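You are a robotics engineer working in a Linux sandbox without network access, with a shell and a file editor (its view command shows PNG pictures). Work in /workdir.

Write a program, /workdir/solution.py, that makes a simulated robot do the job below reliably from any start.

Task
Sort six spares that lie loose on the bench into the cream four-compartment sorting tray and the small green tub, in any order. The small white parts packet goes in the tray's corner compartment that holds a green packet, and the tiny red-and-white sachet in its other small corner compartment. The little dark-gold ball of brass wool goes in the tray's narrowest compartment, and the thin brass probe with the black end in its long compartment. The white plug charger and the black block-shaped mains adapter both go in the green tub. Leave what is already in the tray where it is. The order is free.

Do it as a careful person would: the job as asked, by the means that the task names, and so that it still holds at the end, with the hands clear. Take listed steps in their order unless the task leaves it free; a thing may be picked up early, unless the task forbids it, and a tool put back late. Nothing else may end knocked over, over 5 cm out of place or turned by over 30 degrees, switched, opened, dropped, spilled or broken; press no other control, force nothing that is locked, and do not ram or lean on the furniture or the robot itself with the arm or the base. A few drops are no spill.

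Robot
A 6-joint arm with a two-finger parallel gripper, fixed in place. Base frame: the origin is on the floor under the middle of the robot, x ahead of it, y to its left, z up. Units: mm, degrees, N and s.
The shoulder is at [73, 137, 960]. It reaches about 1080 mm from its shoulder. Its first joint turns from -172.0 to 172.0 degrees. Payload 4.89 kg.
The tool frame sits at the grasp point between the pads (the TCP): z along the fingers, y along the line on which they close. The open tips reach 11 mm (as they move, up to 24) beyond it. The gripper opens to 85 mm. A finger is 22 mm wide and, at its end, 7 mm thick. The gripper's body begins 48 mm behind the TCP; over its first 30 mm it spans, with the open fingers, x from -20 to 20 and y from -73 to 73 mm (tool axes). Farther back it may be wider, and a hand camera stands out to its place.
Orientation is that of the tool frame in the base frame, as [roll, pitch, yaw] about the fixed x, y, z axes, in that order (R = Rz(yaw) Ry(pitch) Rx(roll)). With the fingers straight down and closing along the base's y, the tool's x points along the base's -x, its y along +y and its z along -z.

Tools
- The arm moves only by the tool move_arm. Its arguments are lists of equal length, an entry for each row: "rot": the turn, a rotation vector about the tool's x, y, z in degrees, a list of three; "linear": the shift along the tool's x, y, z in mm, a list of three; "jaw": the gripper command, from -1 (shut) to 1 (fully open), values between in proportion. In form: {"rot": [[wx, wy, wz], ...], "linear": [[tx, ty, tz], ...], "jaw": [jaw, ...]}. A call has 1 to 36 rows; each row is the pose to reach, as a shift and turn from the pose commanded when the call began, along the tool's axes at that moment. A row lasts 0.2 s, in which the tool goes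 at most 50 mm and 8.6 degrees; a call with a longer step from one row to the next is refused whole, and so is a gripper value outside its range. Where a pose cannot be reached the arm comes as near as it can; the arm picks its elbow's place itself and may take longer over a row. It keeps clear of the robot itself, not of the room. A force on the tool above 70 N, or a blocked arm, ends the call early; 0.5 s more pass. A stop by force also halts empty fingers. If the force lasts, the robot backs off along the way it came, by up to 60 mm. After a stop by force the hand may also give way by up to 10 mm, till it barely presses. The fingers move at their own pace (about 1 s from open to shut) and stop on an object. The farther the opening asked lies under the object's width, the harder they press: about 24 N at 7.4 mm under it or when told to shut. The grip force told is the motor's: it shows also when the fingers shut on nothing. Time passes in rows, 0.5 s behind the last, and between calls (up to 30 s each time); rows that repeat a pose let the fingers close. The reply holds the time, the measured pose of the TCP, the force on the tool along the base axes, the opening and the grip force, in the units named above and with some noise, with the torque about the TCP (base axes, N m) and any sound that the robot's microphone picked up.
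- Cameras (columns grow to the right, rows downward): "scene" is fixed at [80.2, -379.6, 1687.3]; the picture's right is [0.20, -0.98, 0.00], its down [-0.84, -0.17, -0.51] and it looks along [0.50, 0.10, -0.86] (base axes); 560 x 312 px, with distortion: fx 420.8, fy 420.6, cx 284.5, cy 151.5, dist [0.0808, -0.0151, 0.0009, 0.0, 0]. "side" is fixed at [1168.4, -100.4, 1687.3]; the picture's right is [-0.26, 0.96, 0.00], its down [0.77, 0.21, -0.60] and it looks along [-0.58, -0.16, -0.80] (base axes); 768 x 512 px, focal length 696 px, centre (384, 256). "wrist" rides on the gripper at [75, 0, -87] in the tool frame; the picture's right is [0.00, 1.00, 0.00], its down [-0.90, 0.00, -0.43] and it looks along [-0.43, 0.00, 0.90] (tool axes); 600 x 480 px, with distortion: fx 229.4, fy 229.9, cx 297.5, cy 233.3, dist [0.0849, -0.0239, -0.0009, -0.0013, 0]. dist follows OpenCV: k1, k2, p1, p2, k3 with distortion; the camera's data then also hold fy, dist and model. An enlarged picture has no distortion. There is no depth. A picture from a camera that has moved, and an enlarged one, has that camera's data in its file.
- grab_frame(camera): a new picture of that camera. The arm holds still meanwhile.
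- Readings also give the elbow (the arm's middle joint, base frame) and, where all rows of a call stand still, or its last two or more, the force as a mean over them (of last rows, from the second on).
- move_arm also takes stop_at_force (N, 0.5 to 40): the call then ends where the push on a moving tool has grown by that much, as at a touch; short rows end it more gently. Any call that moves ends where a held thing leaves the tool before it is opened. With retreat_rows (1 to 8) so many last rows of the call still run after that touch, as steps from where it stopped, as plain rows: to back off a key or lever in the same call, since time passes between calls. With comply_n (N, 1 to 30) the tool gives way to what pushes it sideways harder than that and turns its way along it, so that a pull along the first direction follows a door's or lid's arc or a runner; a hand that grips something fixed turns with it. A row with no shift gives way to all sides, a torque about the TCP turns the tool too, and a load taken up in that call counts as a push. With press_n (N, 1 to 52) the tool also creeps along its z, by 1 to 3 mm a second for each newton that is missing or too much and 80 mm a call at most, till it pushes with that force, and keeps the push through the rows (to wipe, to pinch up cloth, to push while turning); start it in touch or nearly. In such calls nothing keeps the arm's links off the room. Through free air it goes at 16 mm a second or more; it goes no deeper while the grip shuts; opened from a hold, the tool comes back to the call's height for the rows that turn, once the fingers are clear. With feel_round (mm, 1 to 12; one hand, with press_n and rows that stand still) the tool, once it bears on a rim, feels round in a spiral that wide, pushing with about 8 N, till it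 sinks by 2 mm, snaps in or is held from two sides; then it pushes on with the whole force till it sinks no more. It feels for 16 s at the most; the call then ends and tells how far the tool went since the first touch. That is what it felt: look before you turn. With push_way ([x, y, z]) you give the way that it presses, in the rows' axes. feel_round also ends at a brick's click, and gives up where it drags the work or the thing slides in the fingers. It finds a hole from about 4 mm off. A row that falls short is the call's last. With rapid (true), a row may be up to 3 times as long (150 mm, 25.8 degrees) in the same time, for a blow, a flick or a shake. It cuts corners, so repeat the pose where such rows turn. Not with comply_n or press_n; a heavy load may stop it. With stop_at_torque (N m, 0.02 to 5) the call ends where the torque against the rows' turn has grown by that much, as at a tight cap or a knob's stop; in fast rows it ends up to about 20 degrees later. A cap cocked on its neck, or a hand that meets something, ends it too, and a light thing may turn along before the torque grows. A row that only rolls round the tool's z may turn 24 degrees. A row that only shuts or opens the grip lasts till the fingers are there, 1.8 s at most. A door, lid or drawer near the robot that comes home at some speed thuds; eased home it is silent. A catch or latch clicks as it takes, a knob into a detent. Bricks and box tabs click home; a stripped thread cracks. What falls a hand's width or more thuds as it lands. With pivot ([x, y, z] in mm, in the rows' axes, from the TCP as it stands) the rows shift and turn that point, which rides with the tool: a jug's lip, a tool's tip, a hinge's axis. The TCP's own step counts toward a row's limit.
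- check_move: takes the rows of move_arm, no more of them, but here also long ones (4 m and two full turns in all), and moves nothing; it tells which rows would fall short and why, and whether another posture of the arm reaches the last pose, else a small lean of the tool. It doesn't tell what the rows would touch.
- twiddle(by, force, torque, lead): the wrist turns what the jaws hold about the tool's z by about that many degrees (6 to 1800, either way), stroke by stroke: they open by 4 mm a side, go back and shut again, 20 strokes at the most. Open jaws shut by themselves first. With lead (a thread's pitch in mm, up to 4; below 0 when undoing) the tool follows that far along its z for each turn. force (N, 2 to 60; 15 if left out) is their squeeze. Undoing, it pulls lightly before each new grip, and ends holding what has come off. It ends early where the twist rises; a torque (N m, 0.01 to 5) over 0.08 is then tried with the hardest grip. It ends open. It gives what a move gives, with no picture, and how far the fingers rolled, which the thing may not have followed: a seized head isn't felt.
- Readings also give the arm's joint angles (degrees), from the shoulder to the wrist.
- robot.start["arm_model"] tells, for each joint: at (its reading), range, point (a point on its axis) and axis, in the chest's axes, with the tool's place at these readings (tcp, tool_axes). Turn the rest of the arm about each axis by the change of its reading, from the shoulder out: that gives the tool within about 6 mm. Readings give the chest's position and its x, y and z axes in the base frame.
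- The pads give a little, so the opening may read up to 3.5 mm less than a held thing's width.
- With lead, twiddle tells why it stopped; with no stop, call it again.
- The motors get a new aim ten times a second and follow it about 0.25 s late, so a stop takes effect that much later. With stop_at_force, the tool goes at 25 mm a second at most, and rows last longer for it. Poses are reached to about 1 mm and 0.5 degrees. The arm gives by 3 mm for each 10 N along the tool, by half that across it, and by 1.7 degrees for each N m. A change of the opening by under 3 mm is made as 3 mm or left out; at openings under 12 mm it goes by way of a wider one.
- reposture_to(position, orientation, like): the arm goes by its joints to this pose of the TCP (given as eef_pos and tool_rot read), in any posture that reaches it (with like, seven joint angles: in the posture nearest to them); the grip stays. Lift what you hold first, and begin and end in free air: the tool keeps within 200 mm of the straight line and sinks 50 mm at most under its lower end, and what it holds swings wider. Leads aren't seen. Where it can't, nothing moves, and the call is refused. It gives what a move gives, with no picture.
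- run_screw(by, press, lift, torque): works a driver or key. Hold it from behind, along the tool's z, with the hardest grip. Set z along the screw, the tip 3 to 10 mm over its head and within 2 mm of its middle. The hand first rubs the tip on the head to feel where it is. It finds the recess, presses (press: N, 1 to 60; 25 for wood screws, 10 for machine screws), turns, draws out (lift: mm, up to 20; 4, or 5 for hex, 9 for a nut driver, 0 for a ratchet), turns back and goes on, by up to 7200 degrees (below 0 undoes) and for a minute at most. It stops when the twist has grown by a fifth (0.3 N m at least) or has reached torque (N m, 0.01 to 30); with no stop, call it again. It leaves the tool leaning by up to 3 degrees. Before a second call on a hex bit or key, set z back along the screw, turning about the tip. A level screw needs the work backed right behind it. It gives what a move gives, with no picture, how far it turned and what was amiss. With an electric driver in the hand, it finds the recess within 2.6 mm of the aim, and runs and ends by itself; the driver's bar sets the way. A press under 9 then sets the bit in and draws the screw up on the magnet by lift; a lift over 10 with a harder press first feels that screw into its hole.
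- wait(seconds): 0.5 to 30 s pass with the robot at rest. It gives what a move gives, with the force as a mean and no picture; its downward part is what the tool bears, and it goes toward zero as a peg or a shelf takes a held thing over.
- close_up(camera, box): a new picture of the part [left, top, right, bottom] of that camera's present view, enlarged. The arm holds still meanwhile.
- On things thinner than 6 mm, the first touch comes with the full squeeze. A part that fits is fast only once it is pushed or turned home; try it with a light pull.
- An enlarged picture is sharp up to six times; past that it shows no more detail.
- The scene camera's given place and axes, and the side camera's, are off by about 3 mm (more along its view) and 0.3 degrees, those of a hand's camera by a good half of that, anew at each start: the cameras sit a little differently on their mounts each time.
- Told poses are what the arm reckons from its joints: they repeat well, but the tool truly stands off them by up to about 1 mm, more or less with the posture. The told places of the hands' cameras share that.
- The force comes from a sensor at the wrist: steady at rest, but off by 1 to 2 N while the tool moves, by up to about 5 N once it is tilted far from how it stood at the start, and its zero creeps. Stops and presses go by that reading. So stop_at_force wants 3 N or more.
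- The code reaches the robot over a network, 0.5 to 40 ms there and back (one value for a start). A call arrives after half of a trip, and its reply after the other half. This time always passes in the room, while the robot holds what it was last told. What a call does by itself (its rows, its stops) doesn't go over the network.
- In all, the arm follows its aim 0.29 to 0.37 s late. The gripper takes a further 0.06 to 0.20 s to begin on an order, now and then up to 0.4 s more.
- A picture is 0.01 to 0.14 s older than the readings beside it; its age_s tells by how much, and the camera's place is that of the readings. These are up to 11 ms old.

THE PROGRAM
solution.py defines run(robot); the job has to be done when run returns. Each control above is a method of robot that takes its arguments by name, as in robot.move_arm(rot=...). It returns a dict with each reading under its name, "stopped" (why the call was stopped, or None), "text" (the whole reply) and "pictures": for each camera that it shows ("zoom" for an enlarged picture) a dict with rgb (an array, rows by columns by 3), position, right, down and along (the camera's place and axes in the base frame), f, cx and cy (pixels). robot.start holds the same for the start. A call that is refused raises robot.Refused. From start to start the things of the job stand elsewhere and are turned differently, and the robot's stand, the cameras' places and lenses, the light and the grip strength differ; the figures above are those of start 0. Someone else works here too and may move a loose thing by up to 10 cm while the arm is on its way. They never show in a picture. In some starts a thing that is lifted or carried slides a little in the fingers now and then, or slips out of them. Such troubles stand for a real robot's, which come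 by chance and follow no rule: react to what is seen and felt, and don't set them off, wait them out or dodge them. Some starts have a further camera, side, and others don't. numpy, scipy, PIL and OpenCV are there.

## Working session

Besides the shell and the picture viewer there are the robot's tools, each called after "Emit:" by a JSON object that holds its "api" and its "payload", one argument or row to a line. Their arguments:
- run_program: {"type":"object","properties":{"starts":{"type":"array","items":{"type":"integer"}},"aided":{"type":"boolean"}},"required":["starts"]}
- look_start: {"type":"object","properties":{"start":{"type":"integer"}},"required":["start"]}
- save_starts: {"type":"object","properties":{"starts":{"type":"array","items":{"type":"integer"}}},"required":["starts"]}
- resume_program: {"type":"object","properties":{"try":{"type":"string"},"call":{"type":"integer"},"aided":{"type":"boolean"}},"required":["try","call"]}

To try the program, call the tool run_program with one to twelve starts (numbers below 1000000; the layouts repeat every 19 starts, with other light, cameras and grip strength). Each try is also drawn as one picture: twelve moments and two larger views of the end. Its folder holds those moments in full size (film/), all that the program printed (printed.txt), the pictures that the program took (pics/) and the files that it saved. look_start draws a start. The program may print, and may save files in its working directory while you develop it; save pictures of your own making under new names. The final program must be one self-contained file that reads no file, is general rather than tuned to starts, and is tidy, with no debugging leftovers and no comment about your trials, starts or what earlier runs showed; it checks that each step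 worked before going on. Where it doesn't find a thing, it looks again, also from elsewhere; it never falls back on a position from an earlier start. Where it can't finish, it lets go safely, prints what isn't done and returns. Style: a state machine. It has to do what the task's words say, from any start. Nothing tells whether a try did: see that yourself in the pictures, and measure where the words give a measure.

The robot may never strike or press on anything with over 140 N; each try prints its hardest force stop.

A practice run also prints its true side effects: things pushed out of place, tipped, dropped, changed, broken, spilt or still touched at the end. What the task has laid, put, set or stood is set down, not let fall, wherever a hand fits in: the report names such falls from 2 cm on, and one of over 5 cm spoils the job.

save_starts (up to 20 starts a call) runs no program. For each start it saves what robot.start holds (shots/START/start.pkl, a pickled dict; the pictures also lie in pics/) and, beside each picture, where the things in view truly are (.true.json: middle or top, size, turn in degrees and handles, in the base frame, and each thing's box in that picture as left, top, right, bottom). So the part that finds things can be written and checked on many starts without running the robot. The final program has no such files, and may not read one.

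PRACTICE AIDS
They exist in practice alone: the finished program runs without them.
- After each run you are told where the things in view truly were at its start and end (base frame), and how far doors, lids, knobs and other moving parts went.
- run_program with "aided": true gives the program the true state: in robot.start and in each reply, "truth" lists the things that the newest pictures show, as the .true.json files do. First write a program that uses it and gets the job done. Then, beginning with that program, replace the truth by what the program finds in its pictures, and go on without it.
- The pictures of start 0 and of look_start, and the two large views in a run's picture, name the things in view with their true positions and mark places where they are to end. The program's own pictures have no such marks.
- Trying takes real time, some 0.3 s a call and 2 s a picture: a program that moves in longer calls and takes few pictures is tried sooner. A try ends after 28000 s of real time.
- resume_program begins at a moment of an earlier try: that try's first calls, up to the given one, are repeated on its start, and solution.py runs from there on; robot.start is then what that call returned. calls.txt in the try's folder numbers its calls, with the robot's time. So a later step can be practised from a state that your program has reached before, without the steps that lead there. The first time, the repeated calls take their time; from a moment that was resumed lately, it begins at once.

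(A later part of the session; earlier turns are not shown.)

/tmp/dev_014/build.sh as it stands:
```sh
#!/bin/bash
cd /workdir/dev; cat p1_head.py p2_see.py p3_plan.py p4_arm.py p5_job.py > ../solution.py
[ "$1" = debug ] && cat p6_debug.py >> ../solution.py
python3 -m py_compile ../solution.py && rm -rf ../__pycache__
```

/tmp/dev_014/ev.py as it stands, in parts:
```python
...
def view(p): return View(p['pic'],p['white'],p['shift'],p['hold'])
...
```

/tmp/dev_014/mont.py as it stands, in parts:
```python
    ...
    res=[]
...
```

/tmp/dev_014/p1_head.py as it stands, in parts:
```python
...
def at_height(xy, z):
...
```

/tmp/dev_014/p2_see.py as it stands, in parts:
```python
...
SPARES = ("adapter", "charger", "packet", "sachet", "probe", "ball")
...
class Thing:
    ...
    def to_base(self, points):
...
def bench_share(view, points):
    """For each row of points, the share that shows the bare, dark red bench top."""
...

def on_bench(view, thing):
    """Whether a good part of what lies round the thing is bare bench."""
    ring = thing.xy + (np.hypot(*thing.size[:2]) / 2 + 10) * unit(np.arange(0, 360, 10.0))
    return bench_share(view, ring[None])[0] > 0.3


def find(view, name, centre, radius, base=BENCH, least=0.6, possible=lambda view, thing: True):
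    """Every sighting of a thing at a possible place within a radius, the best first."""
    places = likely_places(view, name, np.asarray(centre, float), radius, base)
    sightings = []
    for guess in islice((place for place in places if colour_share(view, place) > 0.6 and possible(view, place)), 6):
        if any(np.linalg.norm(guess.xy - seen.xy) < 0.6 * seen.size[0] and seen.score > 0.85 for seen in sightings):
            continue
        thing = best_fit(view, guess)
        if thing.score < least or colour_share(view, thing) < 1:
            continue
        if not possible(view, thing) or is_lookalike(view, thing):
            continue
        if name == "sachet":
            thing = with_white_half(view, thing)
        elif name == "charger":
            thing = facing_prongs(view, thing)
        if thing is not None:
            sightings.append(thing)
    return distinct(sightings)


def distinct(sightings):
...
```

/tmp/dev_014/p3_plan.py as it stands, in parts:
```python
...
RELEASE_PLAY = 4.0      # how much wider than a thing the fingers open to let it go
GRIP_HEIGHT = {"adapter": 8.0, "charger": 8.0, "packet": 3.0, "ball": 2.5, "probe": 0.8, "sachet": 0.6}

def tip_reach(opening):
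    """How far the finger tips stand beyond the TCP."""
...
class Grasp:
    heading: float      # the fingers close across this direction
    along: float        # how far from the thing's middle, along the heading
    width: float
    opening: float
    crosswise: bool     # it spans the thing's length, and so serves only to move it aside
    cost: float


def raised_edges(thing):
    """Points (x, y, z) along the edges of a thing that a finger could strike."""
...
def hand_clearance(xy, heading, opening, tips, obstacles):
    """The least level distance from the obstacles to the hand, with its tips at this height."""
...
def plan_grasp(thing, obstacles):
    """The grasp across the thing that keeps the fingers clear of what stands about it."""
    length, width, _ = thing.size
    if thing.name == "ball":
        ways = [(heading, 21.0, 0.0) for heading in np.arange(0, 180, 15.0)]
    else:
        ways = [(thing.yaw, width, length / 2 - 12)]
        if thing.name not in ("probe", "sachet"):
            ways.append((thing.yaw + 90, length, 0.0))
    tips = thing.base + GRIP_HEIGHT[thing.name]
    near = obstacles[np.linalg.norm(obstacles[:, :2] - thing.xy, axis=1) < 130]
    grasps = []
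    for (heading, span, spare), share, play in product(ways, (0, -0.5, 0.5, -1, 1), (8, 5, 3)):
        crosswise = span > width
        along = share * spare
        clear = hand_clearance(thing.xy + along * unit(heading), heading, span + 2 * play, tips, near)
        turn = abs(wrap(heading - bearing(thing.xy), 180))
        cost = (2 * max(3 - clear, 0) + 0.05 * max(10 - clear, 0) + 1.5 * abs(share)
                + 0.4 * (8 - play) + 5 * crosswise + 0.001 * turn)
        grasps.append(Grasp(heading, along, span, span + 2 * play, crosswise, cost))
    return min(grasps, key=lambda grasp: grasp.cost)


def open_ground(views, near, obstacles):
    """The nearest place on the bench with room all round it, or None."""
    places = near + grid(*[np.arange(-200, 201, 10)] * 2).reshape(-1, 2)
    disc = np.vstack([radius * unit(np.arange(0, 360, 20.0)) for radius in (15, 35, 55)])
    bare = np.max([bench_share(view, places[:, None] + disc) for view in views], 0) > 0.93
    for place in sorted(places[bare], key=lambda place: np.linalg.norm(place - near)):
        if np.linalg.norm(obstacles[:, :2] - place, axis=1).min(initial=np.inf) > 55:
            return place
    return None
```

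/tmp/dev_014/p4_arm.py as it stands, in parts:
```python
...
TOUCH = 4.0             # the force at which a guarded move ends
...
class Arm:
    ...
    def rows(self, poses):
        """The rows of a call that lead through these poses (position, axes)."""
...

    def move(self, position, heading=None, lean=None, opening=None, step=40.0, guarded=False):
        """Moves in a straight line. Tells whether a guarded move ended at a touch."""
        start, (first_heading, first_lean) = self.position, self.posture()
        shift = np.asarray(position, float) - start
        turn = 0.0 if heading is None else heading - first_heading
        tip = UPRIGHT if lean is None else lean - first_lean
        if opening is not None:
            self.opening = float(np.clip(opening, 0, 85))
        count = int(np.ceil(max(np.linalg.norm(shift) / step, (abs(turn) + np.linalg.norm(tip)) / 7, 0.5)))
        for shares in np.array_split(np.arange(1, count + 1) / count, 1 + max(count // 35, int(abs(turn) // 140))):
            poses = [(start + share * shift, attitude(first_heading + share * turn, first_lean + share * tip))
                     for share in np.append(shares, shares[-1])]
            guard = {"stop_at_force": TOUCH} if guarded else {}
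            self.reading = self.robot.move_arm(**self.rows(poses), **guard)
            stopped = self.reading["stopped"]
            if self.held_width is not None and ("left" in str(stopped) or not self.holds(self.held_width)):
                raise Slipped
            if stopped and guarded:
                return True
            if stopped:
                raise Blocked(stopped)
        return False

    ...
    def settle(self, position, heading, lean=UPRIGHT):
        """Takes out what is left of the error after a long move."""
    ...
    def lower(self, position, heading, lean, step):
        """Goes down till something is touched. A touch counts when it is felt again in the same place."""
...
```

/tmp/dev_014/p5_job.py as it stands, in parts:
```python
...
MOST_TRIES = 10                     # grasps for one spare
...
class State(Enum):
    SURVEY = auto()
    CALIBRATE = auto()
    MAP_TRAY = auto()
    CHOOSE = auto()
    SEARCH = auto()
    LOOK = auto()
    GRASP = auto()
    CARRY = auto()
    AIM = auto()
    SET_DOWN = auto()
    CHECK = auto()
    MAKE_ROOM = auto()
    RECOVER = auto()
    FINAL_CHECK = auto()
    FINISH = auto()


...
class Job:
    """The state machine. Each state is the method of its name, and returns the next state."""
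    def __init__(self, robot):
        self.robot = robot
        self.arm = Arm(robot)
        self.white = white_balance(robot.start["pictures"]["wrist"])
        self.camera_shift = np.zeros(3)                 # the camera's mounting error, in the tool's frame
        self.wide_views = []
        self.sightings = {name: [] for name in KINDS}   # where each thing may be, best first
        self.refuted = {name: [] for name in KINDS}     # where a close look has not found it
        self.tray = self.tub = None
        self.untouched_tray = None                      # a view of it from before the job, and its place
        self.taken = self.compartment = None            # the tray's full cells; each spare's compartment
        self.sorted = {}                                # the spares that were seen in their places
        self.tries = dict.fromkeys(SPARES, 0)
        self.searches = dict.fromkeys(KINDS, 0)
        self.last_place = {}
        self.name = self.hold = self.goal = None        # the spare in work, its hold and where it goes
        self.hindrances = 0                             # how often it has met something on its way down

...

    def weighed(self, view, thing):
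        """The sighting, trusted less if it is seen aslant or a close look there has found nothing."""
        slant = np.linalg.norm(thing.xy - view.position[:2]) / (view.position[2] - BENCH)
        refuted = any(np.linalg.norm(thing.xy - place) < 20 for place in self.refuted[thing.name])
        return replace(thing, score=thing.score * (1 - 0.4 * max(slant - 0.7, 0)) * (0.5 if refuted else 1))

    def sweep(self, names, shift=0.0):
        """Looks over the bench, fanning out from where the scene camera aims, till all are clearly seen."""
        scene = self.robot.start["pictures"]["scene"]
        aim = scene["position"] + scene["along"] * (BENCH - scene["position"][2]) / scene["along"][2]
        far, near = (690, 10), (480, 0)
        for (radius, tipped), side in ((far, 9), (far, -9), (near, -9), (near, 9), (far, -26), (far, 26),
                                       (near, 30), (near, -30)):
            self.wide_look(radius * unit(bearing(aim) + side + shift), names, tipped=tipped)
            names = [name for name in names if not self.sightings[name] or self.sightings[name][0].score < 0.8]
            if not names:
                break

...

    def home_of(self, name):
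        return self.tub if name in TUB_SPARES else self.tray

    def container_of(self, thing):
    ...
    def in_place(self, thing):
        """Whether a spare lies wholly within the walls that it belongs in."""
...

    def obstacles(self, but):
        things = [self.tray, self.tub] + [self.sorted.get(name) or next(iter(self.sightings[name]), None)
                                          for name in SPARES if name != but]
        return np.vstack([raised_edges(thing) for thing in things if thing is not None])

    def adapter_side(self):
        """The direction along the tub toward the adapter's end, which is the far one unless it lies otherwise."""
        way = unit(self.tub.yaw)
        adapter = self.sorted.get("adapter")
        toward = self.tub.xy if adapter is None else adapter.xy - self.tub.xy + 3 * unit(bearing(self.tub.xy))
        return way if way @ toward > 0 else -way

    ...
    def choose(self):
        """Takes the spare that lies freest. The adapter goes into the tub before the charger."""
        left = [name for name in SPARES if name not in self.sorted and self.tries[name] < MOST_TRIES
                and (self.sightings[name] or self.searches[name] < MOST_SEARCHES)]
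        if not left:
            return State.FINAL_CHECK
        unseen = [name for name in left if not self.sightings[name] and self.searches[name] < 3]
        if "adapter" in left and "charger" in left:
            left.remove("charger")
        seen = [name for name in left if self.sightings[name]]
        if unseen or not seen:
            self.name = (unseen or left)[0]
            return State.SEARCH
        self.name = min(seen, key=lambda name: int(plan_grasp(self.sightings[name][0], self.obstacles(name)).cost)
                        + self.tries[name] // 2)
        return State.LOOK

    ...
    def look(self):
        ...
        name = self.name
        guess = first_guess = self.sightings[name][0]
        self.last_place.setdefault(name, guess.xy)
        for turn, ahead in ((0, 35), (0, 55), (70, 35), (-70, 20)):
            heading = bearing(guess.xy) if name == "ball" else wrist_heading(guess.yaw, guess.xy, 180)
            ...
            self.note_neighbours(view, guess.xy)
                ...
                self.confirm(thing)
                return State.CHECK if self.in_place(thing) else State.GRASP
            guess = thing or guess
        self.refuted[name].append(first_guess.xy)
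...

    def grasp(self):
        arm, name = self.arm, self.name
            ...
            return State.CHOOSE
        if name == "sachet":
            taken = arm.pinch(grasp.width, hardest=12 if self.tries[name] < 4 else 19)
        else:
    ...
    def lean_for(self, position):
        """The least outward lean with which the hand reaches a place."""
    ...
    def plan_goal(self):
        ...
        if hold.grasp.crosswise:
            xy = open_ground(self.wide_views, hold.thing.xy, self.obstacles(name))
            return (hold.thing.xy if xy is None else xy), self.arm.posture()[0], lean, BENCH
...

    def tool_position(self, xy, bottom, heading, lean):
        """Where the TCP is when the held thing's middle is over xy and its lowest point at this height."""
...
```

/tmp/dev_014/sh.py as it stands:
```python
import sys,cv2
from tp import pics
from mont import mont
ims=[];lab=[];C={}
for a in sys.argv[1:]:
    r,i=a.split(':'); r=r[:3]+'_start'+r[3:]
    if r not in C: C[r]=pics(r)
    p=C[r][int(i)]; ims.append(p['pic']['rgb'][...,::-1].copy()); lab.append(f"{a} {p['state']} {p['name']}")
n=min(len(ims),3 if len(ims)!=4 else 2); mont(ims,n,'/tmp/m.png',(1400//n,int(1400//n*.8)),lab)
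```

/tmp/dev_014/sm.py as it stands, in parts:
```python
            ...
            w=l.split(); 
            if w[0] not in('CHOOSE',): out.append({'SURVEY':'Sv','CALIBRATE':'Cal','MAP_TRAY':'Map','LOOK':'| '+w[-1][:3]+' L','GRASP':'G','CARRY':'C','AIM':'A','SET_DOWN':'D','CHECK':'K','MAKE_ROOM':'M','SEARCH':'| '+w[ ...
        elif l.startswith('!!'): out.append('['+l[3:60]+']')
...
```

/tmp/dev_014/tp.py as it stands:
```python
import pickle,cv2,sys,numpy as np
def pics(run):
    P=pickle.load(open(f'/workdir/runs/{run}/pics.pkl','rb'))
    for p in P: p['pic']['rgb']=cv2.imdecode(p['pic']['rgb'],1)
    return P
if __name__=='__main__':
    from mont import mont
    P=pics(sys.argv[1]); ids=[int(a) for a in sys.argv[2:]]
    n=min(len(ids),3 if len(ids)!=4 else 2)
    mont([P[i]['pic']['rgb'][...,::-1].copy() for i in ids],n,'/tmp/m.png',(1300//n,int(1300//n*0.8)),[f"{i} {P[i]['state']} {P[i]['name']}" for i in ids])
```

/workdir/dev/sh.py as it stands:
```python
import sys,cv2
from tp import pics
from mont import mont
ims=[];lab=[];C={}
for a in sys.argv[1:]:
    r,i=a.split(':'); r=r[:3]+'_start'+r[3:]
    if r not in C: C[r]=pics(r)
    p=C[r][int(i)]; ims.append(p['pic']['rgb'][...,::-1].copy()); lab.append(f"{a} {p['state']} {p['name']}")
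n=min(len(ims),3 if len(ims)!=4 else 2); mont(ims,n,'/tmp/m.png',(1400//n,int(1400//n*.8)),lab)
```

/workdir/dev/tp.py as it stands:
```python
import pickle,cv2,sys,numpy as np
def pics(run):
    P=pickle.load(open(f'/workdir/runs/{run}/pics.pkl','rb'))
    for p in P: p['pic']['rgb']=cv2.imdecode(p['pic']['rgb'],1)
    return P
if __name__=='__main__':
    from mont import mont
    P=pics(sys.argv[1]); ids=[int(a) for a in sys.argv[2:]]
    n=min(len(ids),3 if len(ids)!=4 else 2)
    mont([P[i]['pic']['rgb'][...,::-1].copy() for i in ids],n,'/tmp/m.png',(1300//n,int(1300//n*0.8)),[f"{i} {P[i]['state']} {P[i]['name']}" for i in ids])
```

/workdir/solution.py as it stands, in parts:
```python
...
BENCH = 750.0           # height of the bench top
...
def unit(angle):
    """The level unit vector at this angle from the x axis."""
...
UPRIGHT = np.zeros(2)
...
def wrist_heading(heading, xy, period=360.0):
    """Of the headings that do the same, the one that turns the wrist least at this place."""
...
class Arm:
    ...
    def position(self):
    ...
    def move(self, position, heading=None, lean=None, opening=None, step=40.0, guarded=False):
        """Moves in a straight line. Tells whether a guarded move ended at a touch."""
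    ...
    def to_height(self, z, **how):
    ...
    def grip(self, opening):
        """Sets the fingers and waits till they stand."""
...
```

```bash
cd /workdir/dev; python3 - <<'E'
s=open('p2_see.py').read()
s=s.replace('''def on_bench(view, thing):
    """Whether a good part of what lies round the thing is bare bench."""
    ring = thing.xy + (np.hypot(*thing.size[:2]) / 2 + 10) * unit(np.arange(0, 360, 10.0))
    return bench_share(view, ring[None])[0] > 0.3
''','''def bench_about(view, thing):
    """The share of bare bench in what lies round the thing."""
    ring = thing.xy + (np.hypot(*thing.size[:2]) / 2 + 10) * unit(np.arange(0, 360, 10.0))
    return bench_share(view, ring[None])[0]


def on_bench(view, thing):
    return bench_about(view, thing) > 0.3
''')
open('p2_see.py','w').write(s)
s=open('p5_job.py').read()
def rep(a,b):
    global s
    assert s.count(a)==1,(s.count(a),a)
    s=s.replace(a,b)
def between(a,b,new):
    global s
    i=s.index(a); j=s.index(b,i); s=s[:i]+new+s[j:]
between('    def weighed(','    def sweep(','''    def weighed(self, view, thing):
        """The sighting, trusted less if it is seen aslant, in clutter, or where a close look has failed."""
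        slant = np.linalg.norm(thing.xy - view.position[:2]) / (view.position[2] - BENCH)
        trust = np.interp(slant, (0.7, 1.7), (1, 0.6)) * (0.5 if self.is_refuted(thing) else 1)
        if thing.name in SPARES:
            trust *= np.interp(bench_about(view, thing), (0, 0.75), (0.6, 1))
        return replace(thing, score=thing.score * trust)

''')
rep('''    def home_of(self, name):''','''    def is_refuted(self, thing):
        return any(np.linalg.norm(thing.xy - place) < 20 for place in self.refuted[thing.name])

    def home_of(self, name):''')
rep('''            if thing is not None:
                self.sightings[name] = [self.weighed(view, thing)]
                if self.sightings[name][0].score > 0.5:
                    return State.CHOOSE
''','''            if thing is not None and not self.is_refuted(thing):
                self.sightings[name] = [thing]
                return State.CHOOSE
''')
rep('''        self.last_place.setdefault(name, guess.xy)
''','')
open('p5_job.py','w').write(s)
open('p7_drop.py','w').write('''

_carry=Job.carry
def _bad_carry(self):
    if not hasattr(self,'rng'):
        self.rng=np.random.default_rng(int(abs(self.robot.start['pictures']['wrist']['position'][0]*1000))); self.dropped=set(self.rng.choice(SPARES,3,replace=False))
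    if self.name not in self.dropped or self.hold.grasp.crosswise: return _carry(self)
    self.dropped.discard(self.name); arm=self.arm; c=self.home_of(self.name)
    own=self.rng.uniform([-50,-35],[50,35]) if c is self.tub else self.rng.uniform([-100,10],[100,108])
    xy=c.to_base(own); h=wrist_heading(self.rng.uniform(0,180),xy,180); b=BENCH+(49 if c is self.tub else 38)
    arm.to_height(arm.position[2]+49,step=20); arm.move(self.tool_position(xy,BENCH+49,h,UPRIGHT),h,UPRIGHT,step=30); arm.move(self.tool_position(xy,b,h,UPRIGHT),h,UPRIGHT)
    arm.grip(self.hold.grasp.width+12); print('DROP',self.name,own.round())
    raise Slipped
Job.carry=_bad_carry
''')
E
sed -i 's|^python3 -m py_compile|[ "$1" = drop ] \&\& cat p6_debug.py p7_drop.py >> ../solution.py\npython3 -m py_compile|' build.sh; ./build.sh drop; tail -3 ../solution.py
```

```text
    arm.grip(self.hold.grasp.width+12); print('DROP',self.name,own.round())
    raise Slipped
Job.carry=_bad_carry
```

Emit:
{"api": "run_program", "payload": {
  "starts": [49,50,51,52],
  "aided": true
}}

```text
start 49: the program ran to its end; ended at 282 s after 209 calls; force stops 0; side effects: none; picture: runs/015_start49/film.png
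truly, at the start (base frame, mm): plug charger middle [550.0, -56.0, 762.0], turned -21.0 degrees; green tub top [813.0, -35.0, 752.0], turned -135.0 degrees; mains adapter middle [493.0, -125.0, 763.0], turned -124.0 degrees; brass wool ball middle [571.0, -330.0, 760.0], turned -22.0 degrees; front middle compartment top [696.0, -429.0, 752.0], turned -144.0 degrees; brass probe middle [690.0, -138.0, 754.0], turned -135.0 degrees; long back compartment top [755.0, -507.0, 752.0], turned -144.0 degrees; paste sachet middle [740.0, -134.0, 752.0], turned 180.0 degrees; front left compartment top [753.0, -388.0, 752.0], turned -144.0 degrees; narrow parts packet middle [397.0, -240.0, 759.0], turned -7.0 degrees; front right compartment top [640.0, -470.0, 752.0], turned -144.0 degrees; top storage box front latch middle [563.0, -716.0, 938.0], turned to 0.0 degrees (shut 0.0, open 80.0); middle storage box front latch middle [565.0, -696.0, 906.0], turned to 0.0 degrees (shut 0.0, open 80.0); bottom storage box front latch middle [566.0, -683.0, 873.0], turned to 0.0 degrees (shut 0.0, open 80.0); temperature up key middle [481.0, -628.0, 802.0], slid to -0.0 (shut 0.0, open 2.0); temperature down key middle [481.0, -628.0, 786.0], slid to -0.0 (shut 0.0, open 2.0)
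truly, at the end (base frame, mm): plug charger middle [838.0, -31.0, 770.0], turned 35.0 degrees; green tub top [815.0, -31.0, 752.0], turned -135.0 degrees; mains adapter middle [820.0, -11.0, 769.0], turned -147.0 degrees; brass wool ball middle [674.0, -417.0, 763.0], turned -84.0 degrees; front middle compartment top [696.0, -429.0, 752.0], turned -144.0 degrees; brass probe middle [716.0, -531.0, 756.0], turned -91.0 degrees; long back compartment top [755.0, -506.0, 752.0], turned -144.0 degrees; paste sachet middle [730.0, -390.0, 755.0], turned -142.0 degrees; front left compartment top [753.0, -387.0, 752.0], turned -144.0 degrees; narrow parts packet middle [627.0, -455.0, 761.0], turned -54.0 degrees; front right compartment top [640.0, -470.0, 752.0], turned -144.0 degrees; charging board middle [751.0, -506.0, 755.0], turned -126.0 degrees; charging board middle [765.0, -502.0, 753.0], turned -52.0 degrees; sorting tray middle [721.0, -461.0, 762.0], turned -144.0 degrees; camera cover middle [720.0, -452.0, 755.0], turned -53.0 degrees; camera cover middle [717.0, -451.0, 753.0], turned -46.0 degrees
truly, parts that move: top storage box front latch turns from 0 (shut) to 80 (open) degrees: 0 at the start, 0 to 0 on the way, 0 at the end; middle storage box front latch turns from 0 (shut) to 80 (open) degrees: 0 at the start, 0 to 0 on the way, 0 at the end; bottom storage box front latch turns from 0 (shut) to 80 (open) degrees: 0 at the start, 0 to 0 on the way, 0 at the end; temperature up key slides from 0 (shut) to 2 (open) mm: -0 at the start, -0 to -0 on the way, -0 at the end; temperature down key slides from 0 (shut) to 2 (open) mm: -0 at the start, -0 to -0 on the way, -0 at the end; separator power switch turns from -12 (shut) to 12 (open) degrees: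 -12 at the start, -12 to -12 on the way, -12 at the end; top storage box lid turns from 0 (shut) to 170 (open) degrees: -0 at the start, -0 to -0 on the way, -0 at the end; middle storage box lid turns from 0 (shut) to 170 (open) degrees: -0 at the start, -0 to -0 on the way, -0 at the end
DROP adapter [-3. 34.]; CARRY: Slipped ; DROP ball [63. 64.]; CARRY: Slipped ; DROP charger [ -7. -34.]; CARRY: Slipped ; all six spares are sorted

start 50: the program ran to its end; ended at 295 s after 207 calls; force stops 0; side effects: narrow parts packet was let fall 3 cm into its place; picture: runs/015_start50/film.png
truly, at the start (base frame, mm): plug charger middle [614.0, 2.0, 762.0], turned -174.0 degrees; green tub top [849.0, 0.0, 752.0], turned -135.0 degrees; mains adapter middle [562.0, -81.0, 763.0], turned -19.0 degrees; brass wool ball middle [480.0, -117.0, 760.0], turned -56.0 degrees; front middle compartment top [731.0, -394.0, 752.0], turned -144.0 degrees; brass probe middle [726.0, -103.0, 754.0], turned -135.0 degrees; long back compartment top [790.0, -471.0, 752.0], turned -144.0 degrees; paste sachet middle [583.0, -295.0, 752.0], turned -18.0 degrees; front left compartment top [789.0, -352.0, 752.0], turned -144.0 degrees; narrow parts packet middle [548.0, -172.0, 759.0], turned -90.0 degrees; front right compartment top [675.0, -435.0, 752.0], turned -144.0 degrees; antenna strip middle [738.0, -372.0, 753.0], turned -60.0 degrees; short parts packet middle [692.0, -457.0, 761.0], turned -135.0 degrees; SIM tray middle [790.0, -323.0, 755.0], turned -65.0 degrees; SIM tray middle [791.0, -340.0, 753.0], turned -63.0 degrees; SIM tray middle [801.0, -330.0, 755.0], turned -65.0 degrees
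truly, at the end (base frame, mm): plug charger middle [836.0, -13.0, 770.0], turned 125.0 degrees; green tub top [850.0, 0.0, 752.0], turned -134.0 degrees; mains adapter middle [870.0, 20.0, 765.0], turned -44.0 degrees; brass wool ball middle [712.0, -379.0, 763.0], turned 154.0 degrees; front middle compartment top [731.0, -394.0, 752.0], turned -144.0 degrees; brass probe middle [753.0, -496.0, 756.0], turned -84.0 degrees; long back compartment top [790.0, -471.0, 752.0], turned -144.0 degrees; paste sachet middle [765.0, -350.0, 755.0], turned 44.0 degrees; front left compartment top [789.0, -352.0, 752.0], turned -144.0 degrees; narrow parts packet middle [669.0, -410.0, 766.0], turned -14.0 degrees; front right compartment top [676.0, -435.0, 752.0], turned -144.0 degrees; charging board middle [786.0, -472.0, 755.0], turned -125.0 degrees; sorting tray middle [757.0, -426.0, 762.0], turned -144.0 degrees; charging board middle [800.0, -468.0, 753.0], turned -52.0 degrees; camera cover middle [756.0, -417.0, 755.0], turned -53.0 degrees; camera cover middle [752.0, -416.0, 753.0], turned -46.0 degrees
truly, parts that move: middle storage box front latch turns from 0 (shut) to 80 (open) degrees: 0 at the start, 0 to 0 on the way, 0 at the end; top storage box front latch turns from 0 (shut) to 80 (open) degrees: 0 at the start, 0 to 0 on the way, 0 at the end; temperature up key slides from 0 (shut) to 2 (open) mm: -0 at the start, -0 to -0 on the way, -0 at the end; temperature down key slides from 0 (shut) to 2 (open) mm: -0 at the start, -0 to -0 on the way, -0 at the end; bottom storage box front latch turns from 0 (shut) to 80 (open) degrees: 0 at the start, 0 to 0 on the way, 0 at the end; top storage box lid turns from 0 (shut) to 170 (open) degrees: -0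 at the start, -0 to -0 on the way, -0 at the end; middle storage box lid turns from 0 (shut) to 170 (open) degrees: -0 at the start, -0 to -0 on the way, -0 at the end; front carton flap turns from 0 (shut) to 190 (open) degrees: 172 at the start, 172 to 172 on the way, 172 at the end
DROP charger [-18. -12.]; CARRY: Slipped ; DROP packet [-53.  65.]; CARRY: Slipped ; DROP ball [ 84. 104.]; CARRY: Slipped ; all six spares are sorted

start 51: the program ran to its end; ended at 464 s after 312 calls; force stops 0; side effects: none; picture: runs/015_start51/film.png
truly, at the start (base frame, mm): plug charger middle [414.0, -261.0, 762.0], turned 114.0 degrees; green tub top [813.0, -35.0, 752.0], turned -135.0 degrees; mains adapter middle [735.0, 117.0, 763.0], turned 131.0 degrees; brass wool ball middle [511.0, -325.0, 760.0], turned -77.0 degrees; front middle compartment top [696.0, -429.0, 752.0], turned -144.0 degrees; brass probe middle [690.0, -139.0, 754.0], turned -135.0 degrees; long back compartment top [754.0, -507.0, 752.0], turned -144.0 degrees; paste sachet middle [477.0, -146.0, 752.0], turned -117.0 degrees; front left compartment top [753.0, -388.0, 752.0], turned -144.0 degrees; narrow parts packet middle [567.0, -129.0, 759.0], turned -22.0 degrees; front right compartment top [640.0, -470.0, 752.0], turned -144.0 degrees
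truly, at the end (base frame, mm): plug charger middle [808.0, -44.0, 773.0], turned 46.0 degrees; green tub top [814.0, -36.0, 752.0], turned -134.0 degrees; mains adapter middle [833.0, -16.0, 765.0], turned 137.0 degrees; brass wool ball middle [675.0, -470.0, 764.0], turned -43.0 degrees; front middle compartment top [696.0, -429.0, 752.0], turned -144.0 degrees; brass probe middle [718.0, -531.0, 756.0], turned -84.0 degrees; long back compartment top [755.0, -507.0, 752.0], turned -144.0 degrees; paste sachet middle [730.0, -387.0, 755.0], turned 43.0 degrees; front left compartment top [753.0, -388.0, 752.0], turned -144.0 degrees; narrow parts packet middle [626.0, -455.0, 761.0], turned -54.0 degrees; front right compartment top [640.0, -470.0, 752.0], turned -144.0 degrees; charging board middle [750.0, -508.0, 755.0], turned -125.0 degrees; sorting tray middle [721.0, -461.0, 762.0], turned -144.0 degrees; charging board middle [765.0, -503.0, 753.0], turned -52.0 degrees; camera cover middle [720.0, -452.0, 755.0], turned -53.0 degrees; camera cover middle [717.0, -451.0, 753.0], turned -46.0 degrees
truly, parts that move: front carton flap turns from 0 (shut) to 190 (open) degrees: 172 at the start, 172 to 172 on the way, 172 at the end; carton lid turns from 0 (shut) to 200 (open) degrees: 187.2 at the start, 187.2 to 187.2 on the way, 187.2 at the end; middle storage box front latch turns from 0 (shut) to 80 (open) degrees: 0 at the start, 0 to 0 on the way, 0 at the end; bottom storage box front latch turns from 0 (shut) to 80 (open) degrees: 0 at the start, 0 to 0 on the way, 0 at the end; top storage box front latch turns from 0 (shut) to 80 (open) degrees: 0 at the start, 0 to 0 on the way, 0 at the end
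the fingers shut to 0.0 mm, not on the adapter; DROP charger [-48. -30.]; CARRY: Slipped ; DROP probe [83. 22.]; CARRY: Slipped ; DROP ball [-42.  15.]; CARRY: Slipped ; a finger came down on something beside the ball; a finger came down on something beside the ball; a finger came down on something beside the ball; a finger came down on something beside the ball; a finger came down on something beside the ball; a finger came down on something beside the ball; a finger came down on something beside the ball; a finger came down on something beside the ball; a finger came down on something beside the ball; not done: ball

start 52: the program ran to its end; ended at 654 s after 481 calls; force stops 0; side effects: paste sachet was let fall 4 cm into its place; picture: runs/015_start52/film.png
truly, at the start (base frame, mm): plug charger middle [573.0, -99.0, 762.0], turned -123.0 degrees; green tub top [884.0, -35.0, 752.0], turned -135.0 degrees; mains adapter middle [672.0, -73.0, 763.0], turned 86.0 degrees; brass wool ball middle [641.0, -288.0, 760.0], turned 100.0 degrees; front middle compartment top [767.0, -429.0, 752.0], turned -144.0 degrees; brass probe middle [761.0, -138.0, 754.0], turned -135.0 degrees; long back compartment top [825.0, -507.0, 752.0], turned -144.0 degrees; paste sachet middle [671.0, -173.0, 752.0], turned 29.0 degrees; front left compartment top [824.0, -388.0, 752.0], turned -144.0 degrees; narrow parts packet middle [558.0, -268.0, 759.0], turned 153.0 degrees; front right compartment top [711.0, -470.0, 752.0], turned -144.0 degrees; antenna strip middle [773.0, -407.0, 753.0], turned -60.0 degrees; short parts packet middle [727.0, -493.0, 761.0], turned -135.0 degrees; SIM tray middle [825.0, -358.0, 755.0], turned -65.0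 degrees; camera cover middle [788.0, -451.0, 753.0], turned -46.0 degrees; camera cover middle [791.0, -452.0, 755.0], turned -53.0 degrees
truly, at the end (base frame, mm): plug charger middle [874.0, -39.0, 772.0], turned 48.0 degrees; green tub top [884.0, -25.0, 752.0], turned -132.0 degrees; mains adapter middle [899.0, -4.0, 777.0], turned -140.0 degrees; brass wool ball middle [746.0, -414.0, 763.0], turned 167.0 degrees; front middle compartment top [767.0, -429.0, 752.0], turned -144.0 degrees; brass probe middle [846.0, -390.0, 760.0], turned -171.0 degrees; long back compartment top [825.0, -507.0, 752.0], turned -144.0 degrees; paste sachet middle [671.0, -465.0, 759.0], turned 108.0 degrees; front left compartment top [824.0, -388.0, 752.0], turned -144.0 degrees; narrow parts packet middle [695.0, -455.0, 761.0], turned 126.0 degrees; front right compartment top [711.0, -470.0, 752.0], turned -144.0 degrees; sorting tray middle [792.0, -461.0, 762.0], turned -144.0 degrees; charging board middle [821.0, -508.0, 755.0], turned -125.0 degrees; camera cover middle [791.0, -452.0, 755.0], turned -53.0 degrees; charging board middle [836.0, -503.0, 753.0], turned -52.0 degrees; camera cover middle [788.0, -451.0, 753.0], turned -46.0 degrees
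truly, parts that move: middle storage box front latch turns from 0 (shut) to 80 (open) degrees: 0 at the start, 0 to 0 on the way, 0 at the end; top storage box front latch turns from 0 (shut) to 80 (open) degrees: 0 at the start, 0 to 0 on the way, 0 at the end; bottom storage box front latch turns from 0 (shut) to 80 (open) degrees: 0 at the start, 0 to 0 on the way, 0 at the end; temperature up key slides from 0 (shut) to 2 (open) mm: -0 at the start, -0 to -0 on the way, -0 at the end; temperature down key slides from 0 (shut) to 2 (open) mm: -0 at the start, -0 to -0 on the way, -0 at the end; separator power switch turns from -12 (shut) to 12 (open) degrees: -12 at the start, -12 to -12 on the way, -12 at the end; top storage box lid turns from 0 (shut) to 170 (open) degrees: -0 at the start, -0 to -0 on the way, -0 at the end; middle storage box lid turns from 0 (shut) to 170 (open) degrees: -0 at the start, -0 to -0 on the way, -0 at the end
the fingers shut to 0.0 mm, not on the adapter; DROP adapter [38.  7.]; CARRY: Slipped ; DROP sachet [-81.  72.]; CARRY: Slipped ; DROP probe [89. 18.]; CARRY: Slipped ; a finger came down on something beside the probe; a finger came down on something beside the probe; a finger came down on something beside the probe; a finger came down on something beside the probe; a finger came down on something beside the probe; a finger came down on something beside the probe; a finger came down on something beside the probe; a finger came down on something beside the probe; a finger came down on something beside the probe; not done: sachet, probe
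```

```bash
cd /workdir; python3 dev/sm.py 015 | sed 's/\[a finger came down on something beside the [a-z]*\]/[F]/g; s/\[CARRY: Slipped \] RECOVER//g' | cut -c5-520; grep -A40 "DROP ball" runs/015_start51/trace.txt | grep -v "check\|mv[23] " | cut -c1-140 | sed -n 8,26p;  grep -A60 "DROP probe" runs/015_start52/trace.txt | grep  "^=>\|pic\|G \[" | cut -c1-140 | head -12
```

```text
start49 Sv Cal Map | ada L G C [DROP adapter [-3. 34.]]  | ada SEARCH | pac L G C A D K | sac L G C A D K | pro L G C A D K | bal L G C [DROP ball [63. 64.]]  | bal SEARCH | bal L G C A D K | ada L K | cha L G C [DROP charger [ -7. -34.]]  | cha SEARCH | cha L K FINAL_CHECK FINISH [all six spares are sorted]
start50 Sv Cal Map | ada L G C A D K M K | cha L G C [DROP charger [-18. -12.]]  | cha SEARCH | pac L G C [DROP packet [-53.  65.]]  | pac SEARCH | pac L K | sac L G C A D K | pro L G C A D K | bal L G C [DROP ball [ 84. 104.]]  | bal SEARCH | bal L G C A D K | cha L K FINAL_CHECK FINISH [all six spares are sorted]
start51 Sv Cal Map | ada L G [the fingers shut to 0.0 mm, not on the adapter] | ada L | ada SEARCH | ada L G C A D K M K | cha L G C [DROP charger [-48. -30.]]  | cha SEARCH | cha L G C A D K | pac L G C A D K | sac L G C A D K | pro L G C [DROP probe [83. 22.]]  | pro SEARCH | pro L G C A D K | bal L G C [DROP ball [-42.  15.]]  | bal SEARCH | bal L G [F] | bal L G [F] | bal L G [F] | bal L G [F] | bal L G [F] | bal L G [F] | bal L G [F] | bal L G [F] | bal L G [F] FINAL_CHECK FINISH [not done: ball]
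start52 Sv Cal Map | ada L G [the fingers shut to 0.0 mm, not on the adapter] | ada L G C [DROP adapter [38.  7.]]  | ada SEARCH | pac L G C A D K | sac L G C [DROP sachet [-81.  72.]]  | sac SEARCH | sac SEARCH | sac SEARCH | pro L G C [DROP probe [89. 18.]]  | pro SEARCH | pro L G [F] | bal L G C A D K | pro L G [F] | pro L G [F] | pro L G [F] | pro L G [F] | pro L G [F] | pro L G [F] | pro L G [F] | pro L G [F] | ada L K | cha L G C A D K | sac SEARCH | sac SEARCH | sac SEARCH FINAL_CHECK FINISH [not done: s
  227 pic 38
  229 t352 mv4 [668.7, -533.9, 969.7] g85.2/0.1N F[0.4, 0.9, 0.4]  
  230 pic 39
  232 t354 mv4 [746.1, -493.5, 950.7] g85.2/0.0N F[-0.1, 0.1, 0.8]  
  233 pic 40
=> ['ball(676.1,-470.9,y-2,h21,b752,s0.96)'] true [675.0, -470.0, 764.0] -43.0 [cpu 0.4]
CHOOSE ball
LOOK ball
  235 t356 mv4 [708.5, -494.0, 842.1] g85.2/0.0N F[0.4, 0.5, 0.8]  
  236 pic 41
=> ['ball(677.4,-470.5,y2,h21,b752,s0.96)'] true [675.0, -470.0, 764.0] -43.0 [cpu 0.1]
GRASP ball
  238 t359 mv11 [678.0, -470.0, 824.4] g37.7/0.0N F[0.1, 0.2, 0.1]  
  239 t361 mv13G [677.7, -471.3, 793.8] g37.7/0.1N F[0.5, -0.2, 1.1] stopped in row 11: the force on the tool changed by as much as was aske
  240 t363 mv10G [677.6, -471.1, 793.7] g37.7/0.3N F[0.3, 0.5, 1.0] stopped in row 4: the force on the tool changed by as much as was asked;
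!! a finger came down on something beside the ball
CHOOSE ball
LOOK ball
  243 t367 mv11 [710.3, -493.5, 841.4] g85.2/0.0N F[-0.5, 0.5, 0.0]  
  232 pic 61
  238 pic 62
  242 pic 63
=> ['probe(845.1,-395.2,y92,h8,b752,s0.90)'] true [845.0, -389.0, 760.0] -170.0 [cpu 2.1]
  245 pic 64
=> ['probe(843.6,-395.9,y92,h8,b752,s0.89)'] true [845.0, -389.0, 760.0] -170.0 [cpu 0.6]
  248 t335 mv14G [843.4, -396.5, 781.2] g23.6/0.0N F[0.2, -0.2, 0.3]  
  249 t337 mv9G [844.0, -396.2, 780.0] g23.6/0.4N F[0.1, -0.1, 0.8] stopped in row 5: the force on the tool changed by as much as was asked;
  250 t338 mv8G [844.0, -396.2, 780.0] g23.6/0.4N F[0.0, -0.4, 1.0] stopped in row 4: the force on the tool changed by as much as was asked;
  253 pic 65
=> ['ball(639.6,-290.2,y-16,h21,b750,s1.00)'] true [641.0, -288.0, 760.0] 100.0 [cpu 0.3]
  255 t348 mv14G [639.2, -290.4, 780.4] g36.5/0.1N F[0.6, -0.4, -0.5]  
```

```bash
cd /workdir/dev; python3 - <<'E'
from tp import pics
for r in ('015_start49','015_start50','015_start52'):
    P=pics(r); print(r,[i for i,p in enumerate(P) if p['state']=='final_check'])
E
python3 sh.py 01551:41 01552:64 01552:63 $(python3 - <<'E'
from tp import pics
print(*['015%s:%d'%(r,[i for i,p in enumerate(pics('015_start'+r)) if p['state']=='final_check'][0]) for r in ('49','50','52')])
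E
)
```

```text
015_start49 [41, 42]
015_start50 [39, 40]
015_start52 [119, 120]
```

View /tmp/m.png

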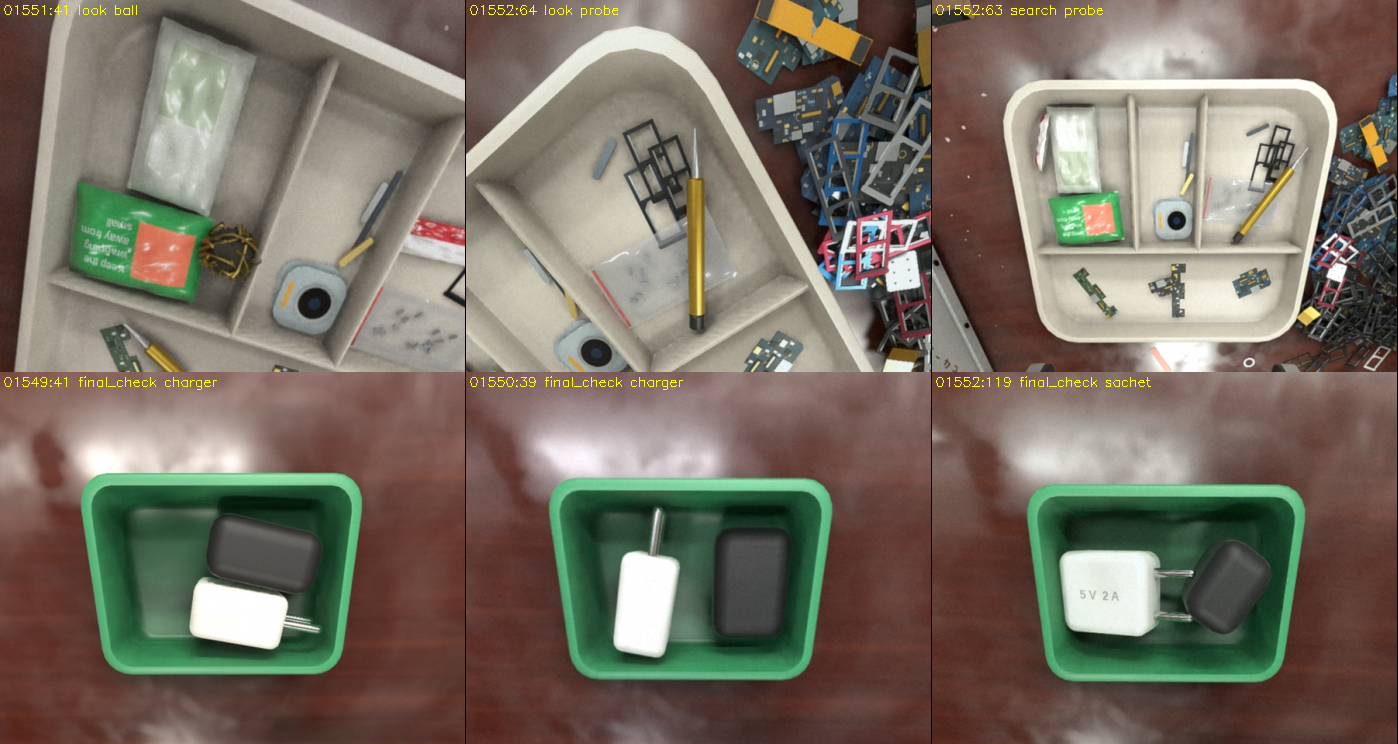

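```bash
cd /workdir/dev; python3 - <<'E'
def rep(a,b):
    global s
    assert s.count(a)==1,(s.count(a),a)
    s=s.replace(a,b)
def between(a,b,new):
    global s
    i=s.index(a); j=s.index(b,i); s=s[:i]+new+s[j:]
s=open('p3_plan.py').read()
rep('''    cost: float

''','''    clearance: float
    cost: float

''')
rep('''ways = [(heading, 21.0, 0.0) for''','''ways = [(heading, 21.0, 7.0) for''')
rep('''        if thing.name not in ("probe", "sachet"):
            ways.append((thing.yaw + 90, length, 0.0))''','''        if thing.name not in THIN_SPARES:
            ways.append((thing.yaw + 90, length, width / 2 - 8))''')
rep('''Grasp(heading, along, span, span + 2 * play, crosswise, cost)''','''Grasp(heading, along, span, span + 2 * play, crosswise, clear, cost)''')
rep('''def open_ground(''','''def plan_drag(thing, obstacles):
    """Where the shut finger tips can stand on a thin thing, and the heading that leads into the open."""
    def room(heading):
        return np.linalg.norm(obstacles[:, :2] - thing.xy - DRAG_LENGTH * unit(heading), axis=1).min()

    heading = max(np.arange(0, 360, 15.0), key=room)
    for offset in np.arange(0, thing.size[1] / 2 + 7, 1.5):
        xy = thing.xy + offset * unit(heading)
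        if hand_clearance(xy, heading, 0, thing.base + thing.size[2], obstacles) > 2:
            break
    return xy, heading


def open_ground(''')
rep('''GRIP_HEIGHT = {''','''DRAG_LENGTH = 28.0
THIN_SPARES = ("probe", "sachet")
GRIP_HEIGHT = {''')
open('p3_plan.py','w').write(s)

s=open('p4_arm.py').read()
rep("step=40.0, guarded=False):","step=40.0, guarded=False, **how):")
rep('''        count = int(np.ceil(max(''','''        if guarded:
            how["stop_at_force"] = TOUCH
        count = int(np.ceil(max(''')
rep('''            guard = {"stop_at_force": TOUCH} if guarded else {}
''','')
rep("**self.rows(poses), **guard)","**self.rows(poses), **how)")
open('p4_arm.py','w').write(s)

s=open('p5_job.py').read()
rep('''    GRASP = auto()
''','''    DRAG_OUT = auto()
    GRASP = auto()
''')
rep('''        self.last_place = {}
''','''        self.last_place = {}
        self.bumps = []                                 # where a spare lay, and where the fingers then stuck
''')
between('    def obstacles(self, but):','    def adapter_side','''    def obstacles(self, thing):
        """Points on all that may be in the fingers' way about a spare."""
        others = [self.tray, self.tub] + [self.sorted.get(name) or next(iter(self.sightings[name]), None)
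                                          for name in SPARES if name != thing.name]
        bumps = [points for xy, points in self.bumps if np.linalg.norm(xy - thing.xy) < 5]
        return np.vstack([raised_edges(other) for other in others if other is not None] + bumps)

    def best_grasp(self, name):
        thing = self.sightings[name][0]
        return plan_grasp(thing, self.obstacles(thing))

''')
rep('''        self.name = min(seen, key=lambda name: int(plan_grasp(self.sightings[name][0], self.obstacles(name)).cost)
                        + self.tries[name] // 2)
''','''        self.name = min(seen, key=lambda name: int(self.best_grasp(name).cost) + self.tries[name] // 2)
''')
rep('''                return State.CHECK if self.in_place(thing) else State.GRASP
''','''                if self.in_place(thing):
                    return State.CHECK
                cramped = name in THIN_SPARES and thing.base == BENCH and self.best_grasp(name).clearance < 0
                return State.DRAG_OUT if cramped and self.tries[name] < MOST_TRIES - 2 else State.GRASP
''')
between('    def grasp(self):','        if name == "sachet":\n            taken','''    def drag_out(self):
        """Draws a thin spare out of a tight place, with the shut finger tips on its top."""
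        arm, thing = self.arm, self.sightings[self.name][0]
        self.tries[self.name] += 1
        xy, way = plan_drag(thing, self.obstacles(thing))
        heading, top = wrist_heading(way, xy, 180), BENCH + thing.size[2] + tip_reach(0)
        arm.move(at_height(xy, BENCH + 75), heading, UPRIGHT, opening=0)
        arm.grip(0)
        arm.settle(at_height(xy, BENCH + 75), heading)
        if not arm.lower(at_height(xy, top + 5), heading, UPRIGHT, step=3.5):
            arm.lower(at_height(xy, top - 4), heading, UPRIGHT, step=1.0)
            arm.move(arm.position + np.append(DRAG_LENGTH * unit(way), 0), step=2.5, press_n=3)
            self.sightings[self.name] = [replace(thing, xy=thing.xy + 0.7 * DRAG_LENGTH * unit(way))]
        arm.to_height(BENCH + 90, step=15)
        return State.LOOK

    def grasp(self):
        arm, name = self.arm, self.name
        thing, grasp = self.sightings[name][0], self.best_grasp(name)
        self.tries[name] += 1
        xy = thing.xy + grasp.along * unit(grasp.heading)
        heading = wrist_heading(grasp.heading, xy, 180)
        low = thing.base + GRIP_HEIGHT[name] + tip_reach(grasp.width)
        lean = self.lean_for(at_height(xy, BENCH + 75))
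        xy = xy - np.radians(lean) * 20
        arm.move(at_height(xy, BENCH + 75), heading, lean, grasp.opening)
        arm.settle(at_height(xy, BENCH + 75), heading, lean)
        touched = (arm.lower(at_height(xy, low + 5), heading, lean, step=3.5)
                   or arm.lower(at_height(xy, low - 4 * (name in THIN_SPARES)), heading, lean, step=1.2))
        tips = arm.position[2] - tip_reach(grasp.opening)
        padding = 5 if self.container_of(thing) else 0
        if touched and tips > thing.base + padding + thing.size[2] / 2:
            print(f"a finger came down on something beside the {name}")
            fingers = xy + np.outer([-1, 1], (grasp.opening / 2 + 3) * unit(heading + 90))
            self.bumps.append((thing.xy, at_height(fingers, tips)))
            arm.to_height(BENCH + 90)
            return State.CHOOSE
''')
rep("open_ground(self.wide_views, hold.thing.xy, self.obstacles(name))","open_ground(self.wide_views, hold.thing.xy, self.obstacles(hold.thing))")
open('p5_job.py','w').write(s)

s=open('p7_drop.py').read()
s=s.replace("set(self.rng.choice(SPARES,3,replace=False))","{'sachet',str(self.rng.choice(['probe','ball','packet']))}")
s=s.replace("    xy=c.to_base(own); h=wrist_heading(self.rng.uniform(0,180),xy,180);","    own=self.rng.uniform([-70,110],[70,124]); xy=c.to_base(own); h=wrist_heading(c.yaw+self.rng.uniform(-15,15),xy,180);")
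open('p7_drop.py','w').write(s)
E
./build.sh drop; sed -i "s/'MAKE_ROOM':'M',/'MAKE_ROOM':'M','DRAG_OUT':'DRAG',/" sm.py
```

```text
(no output)
```

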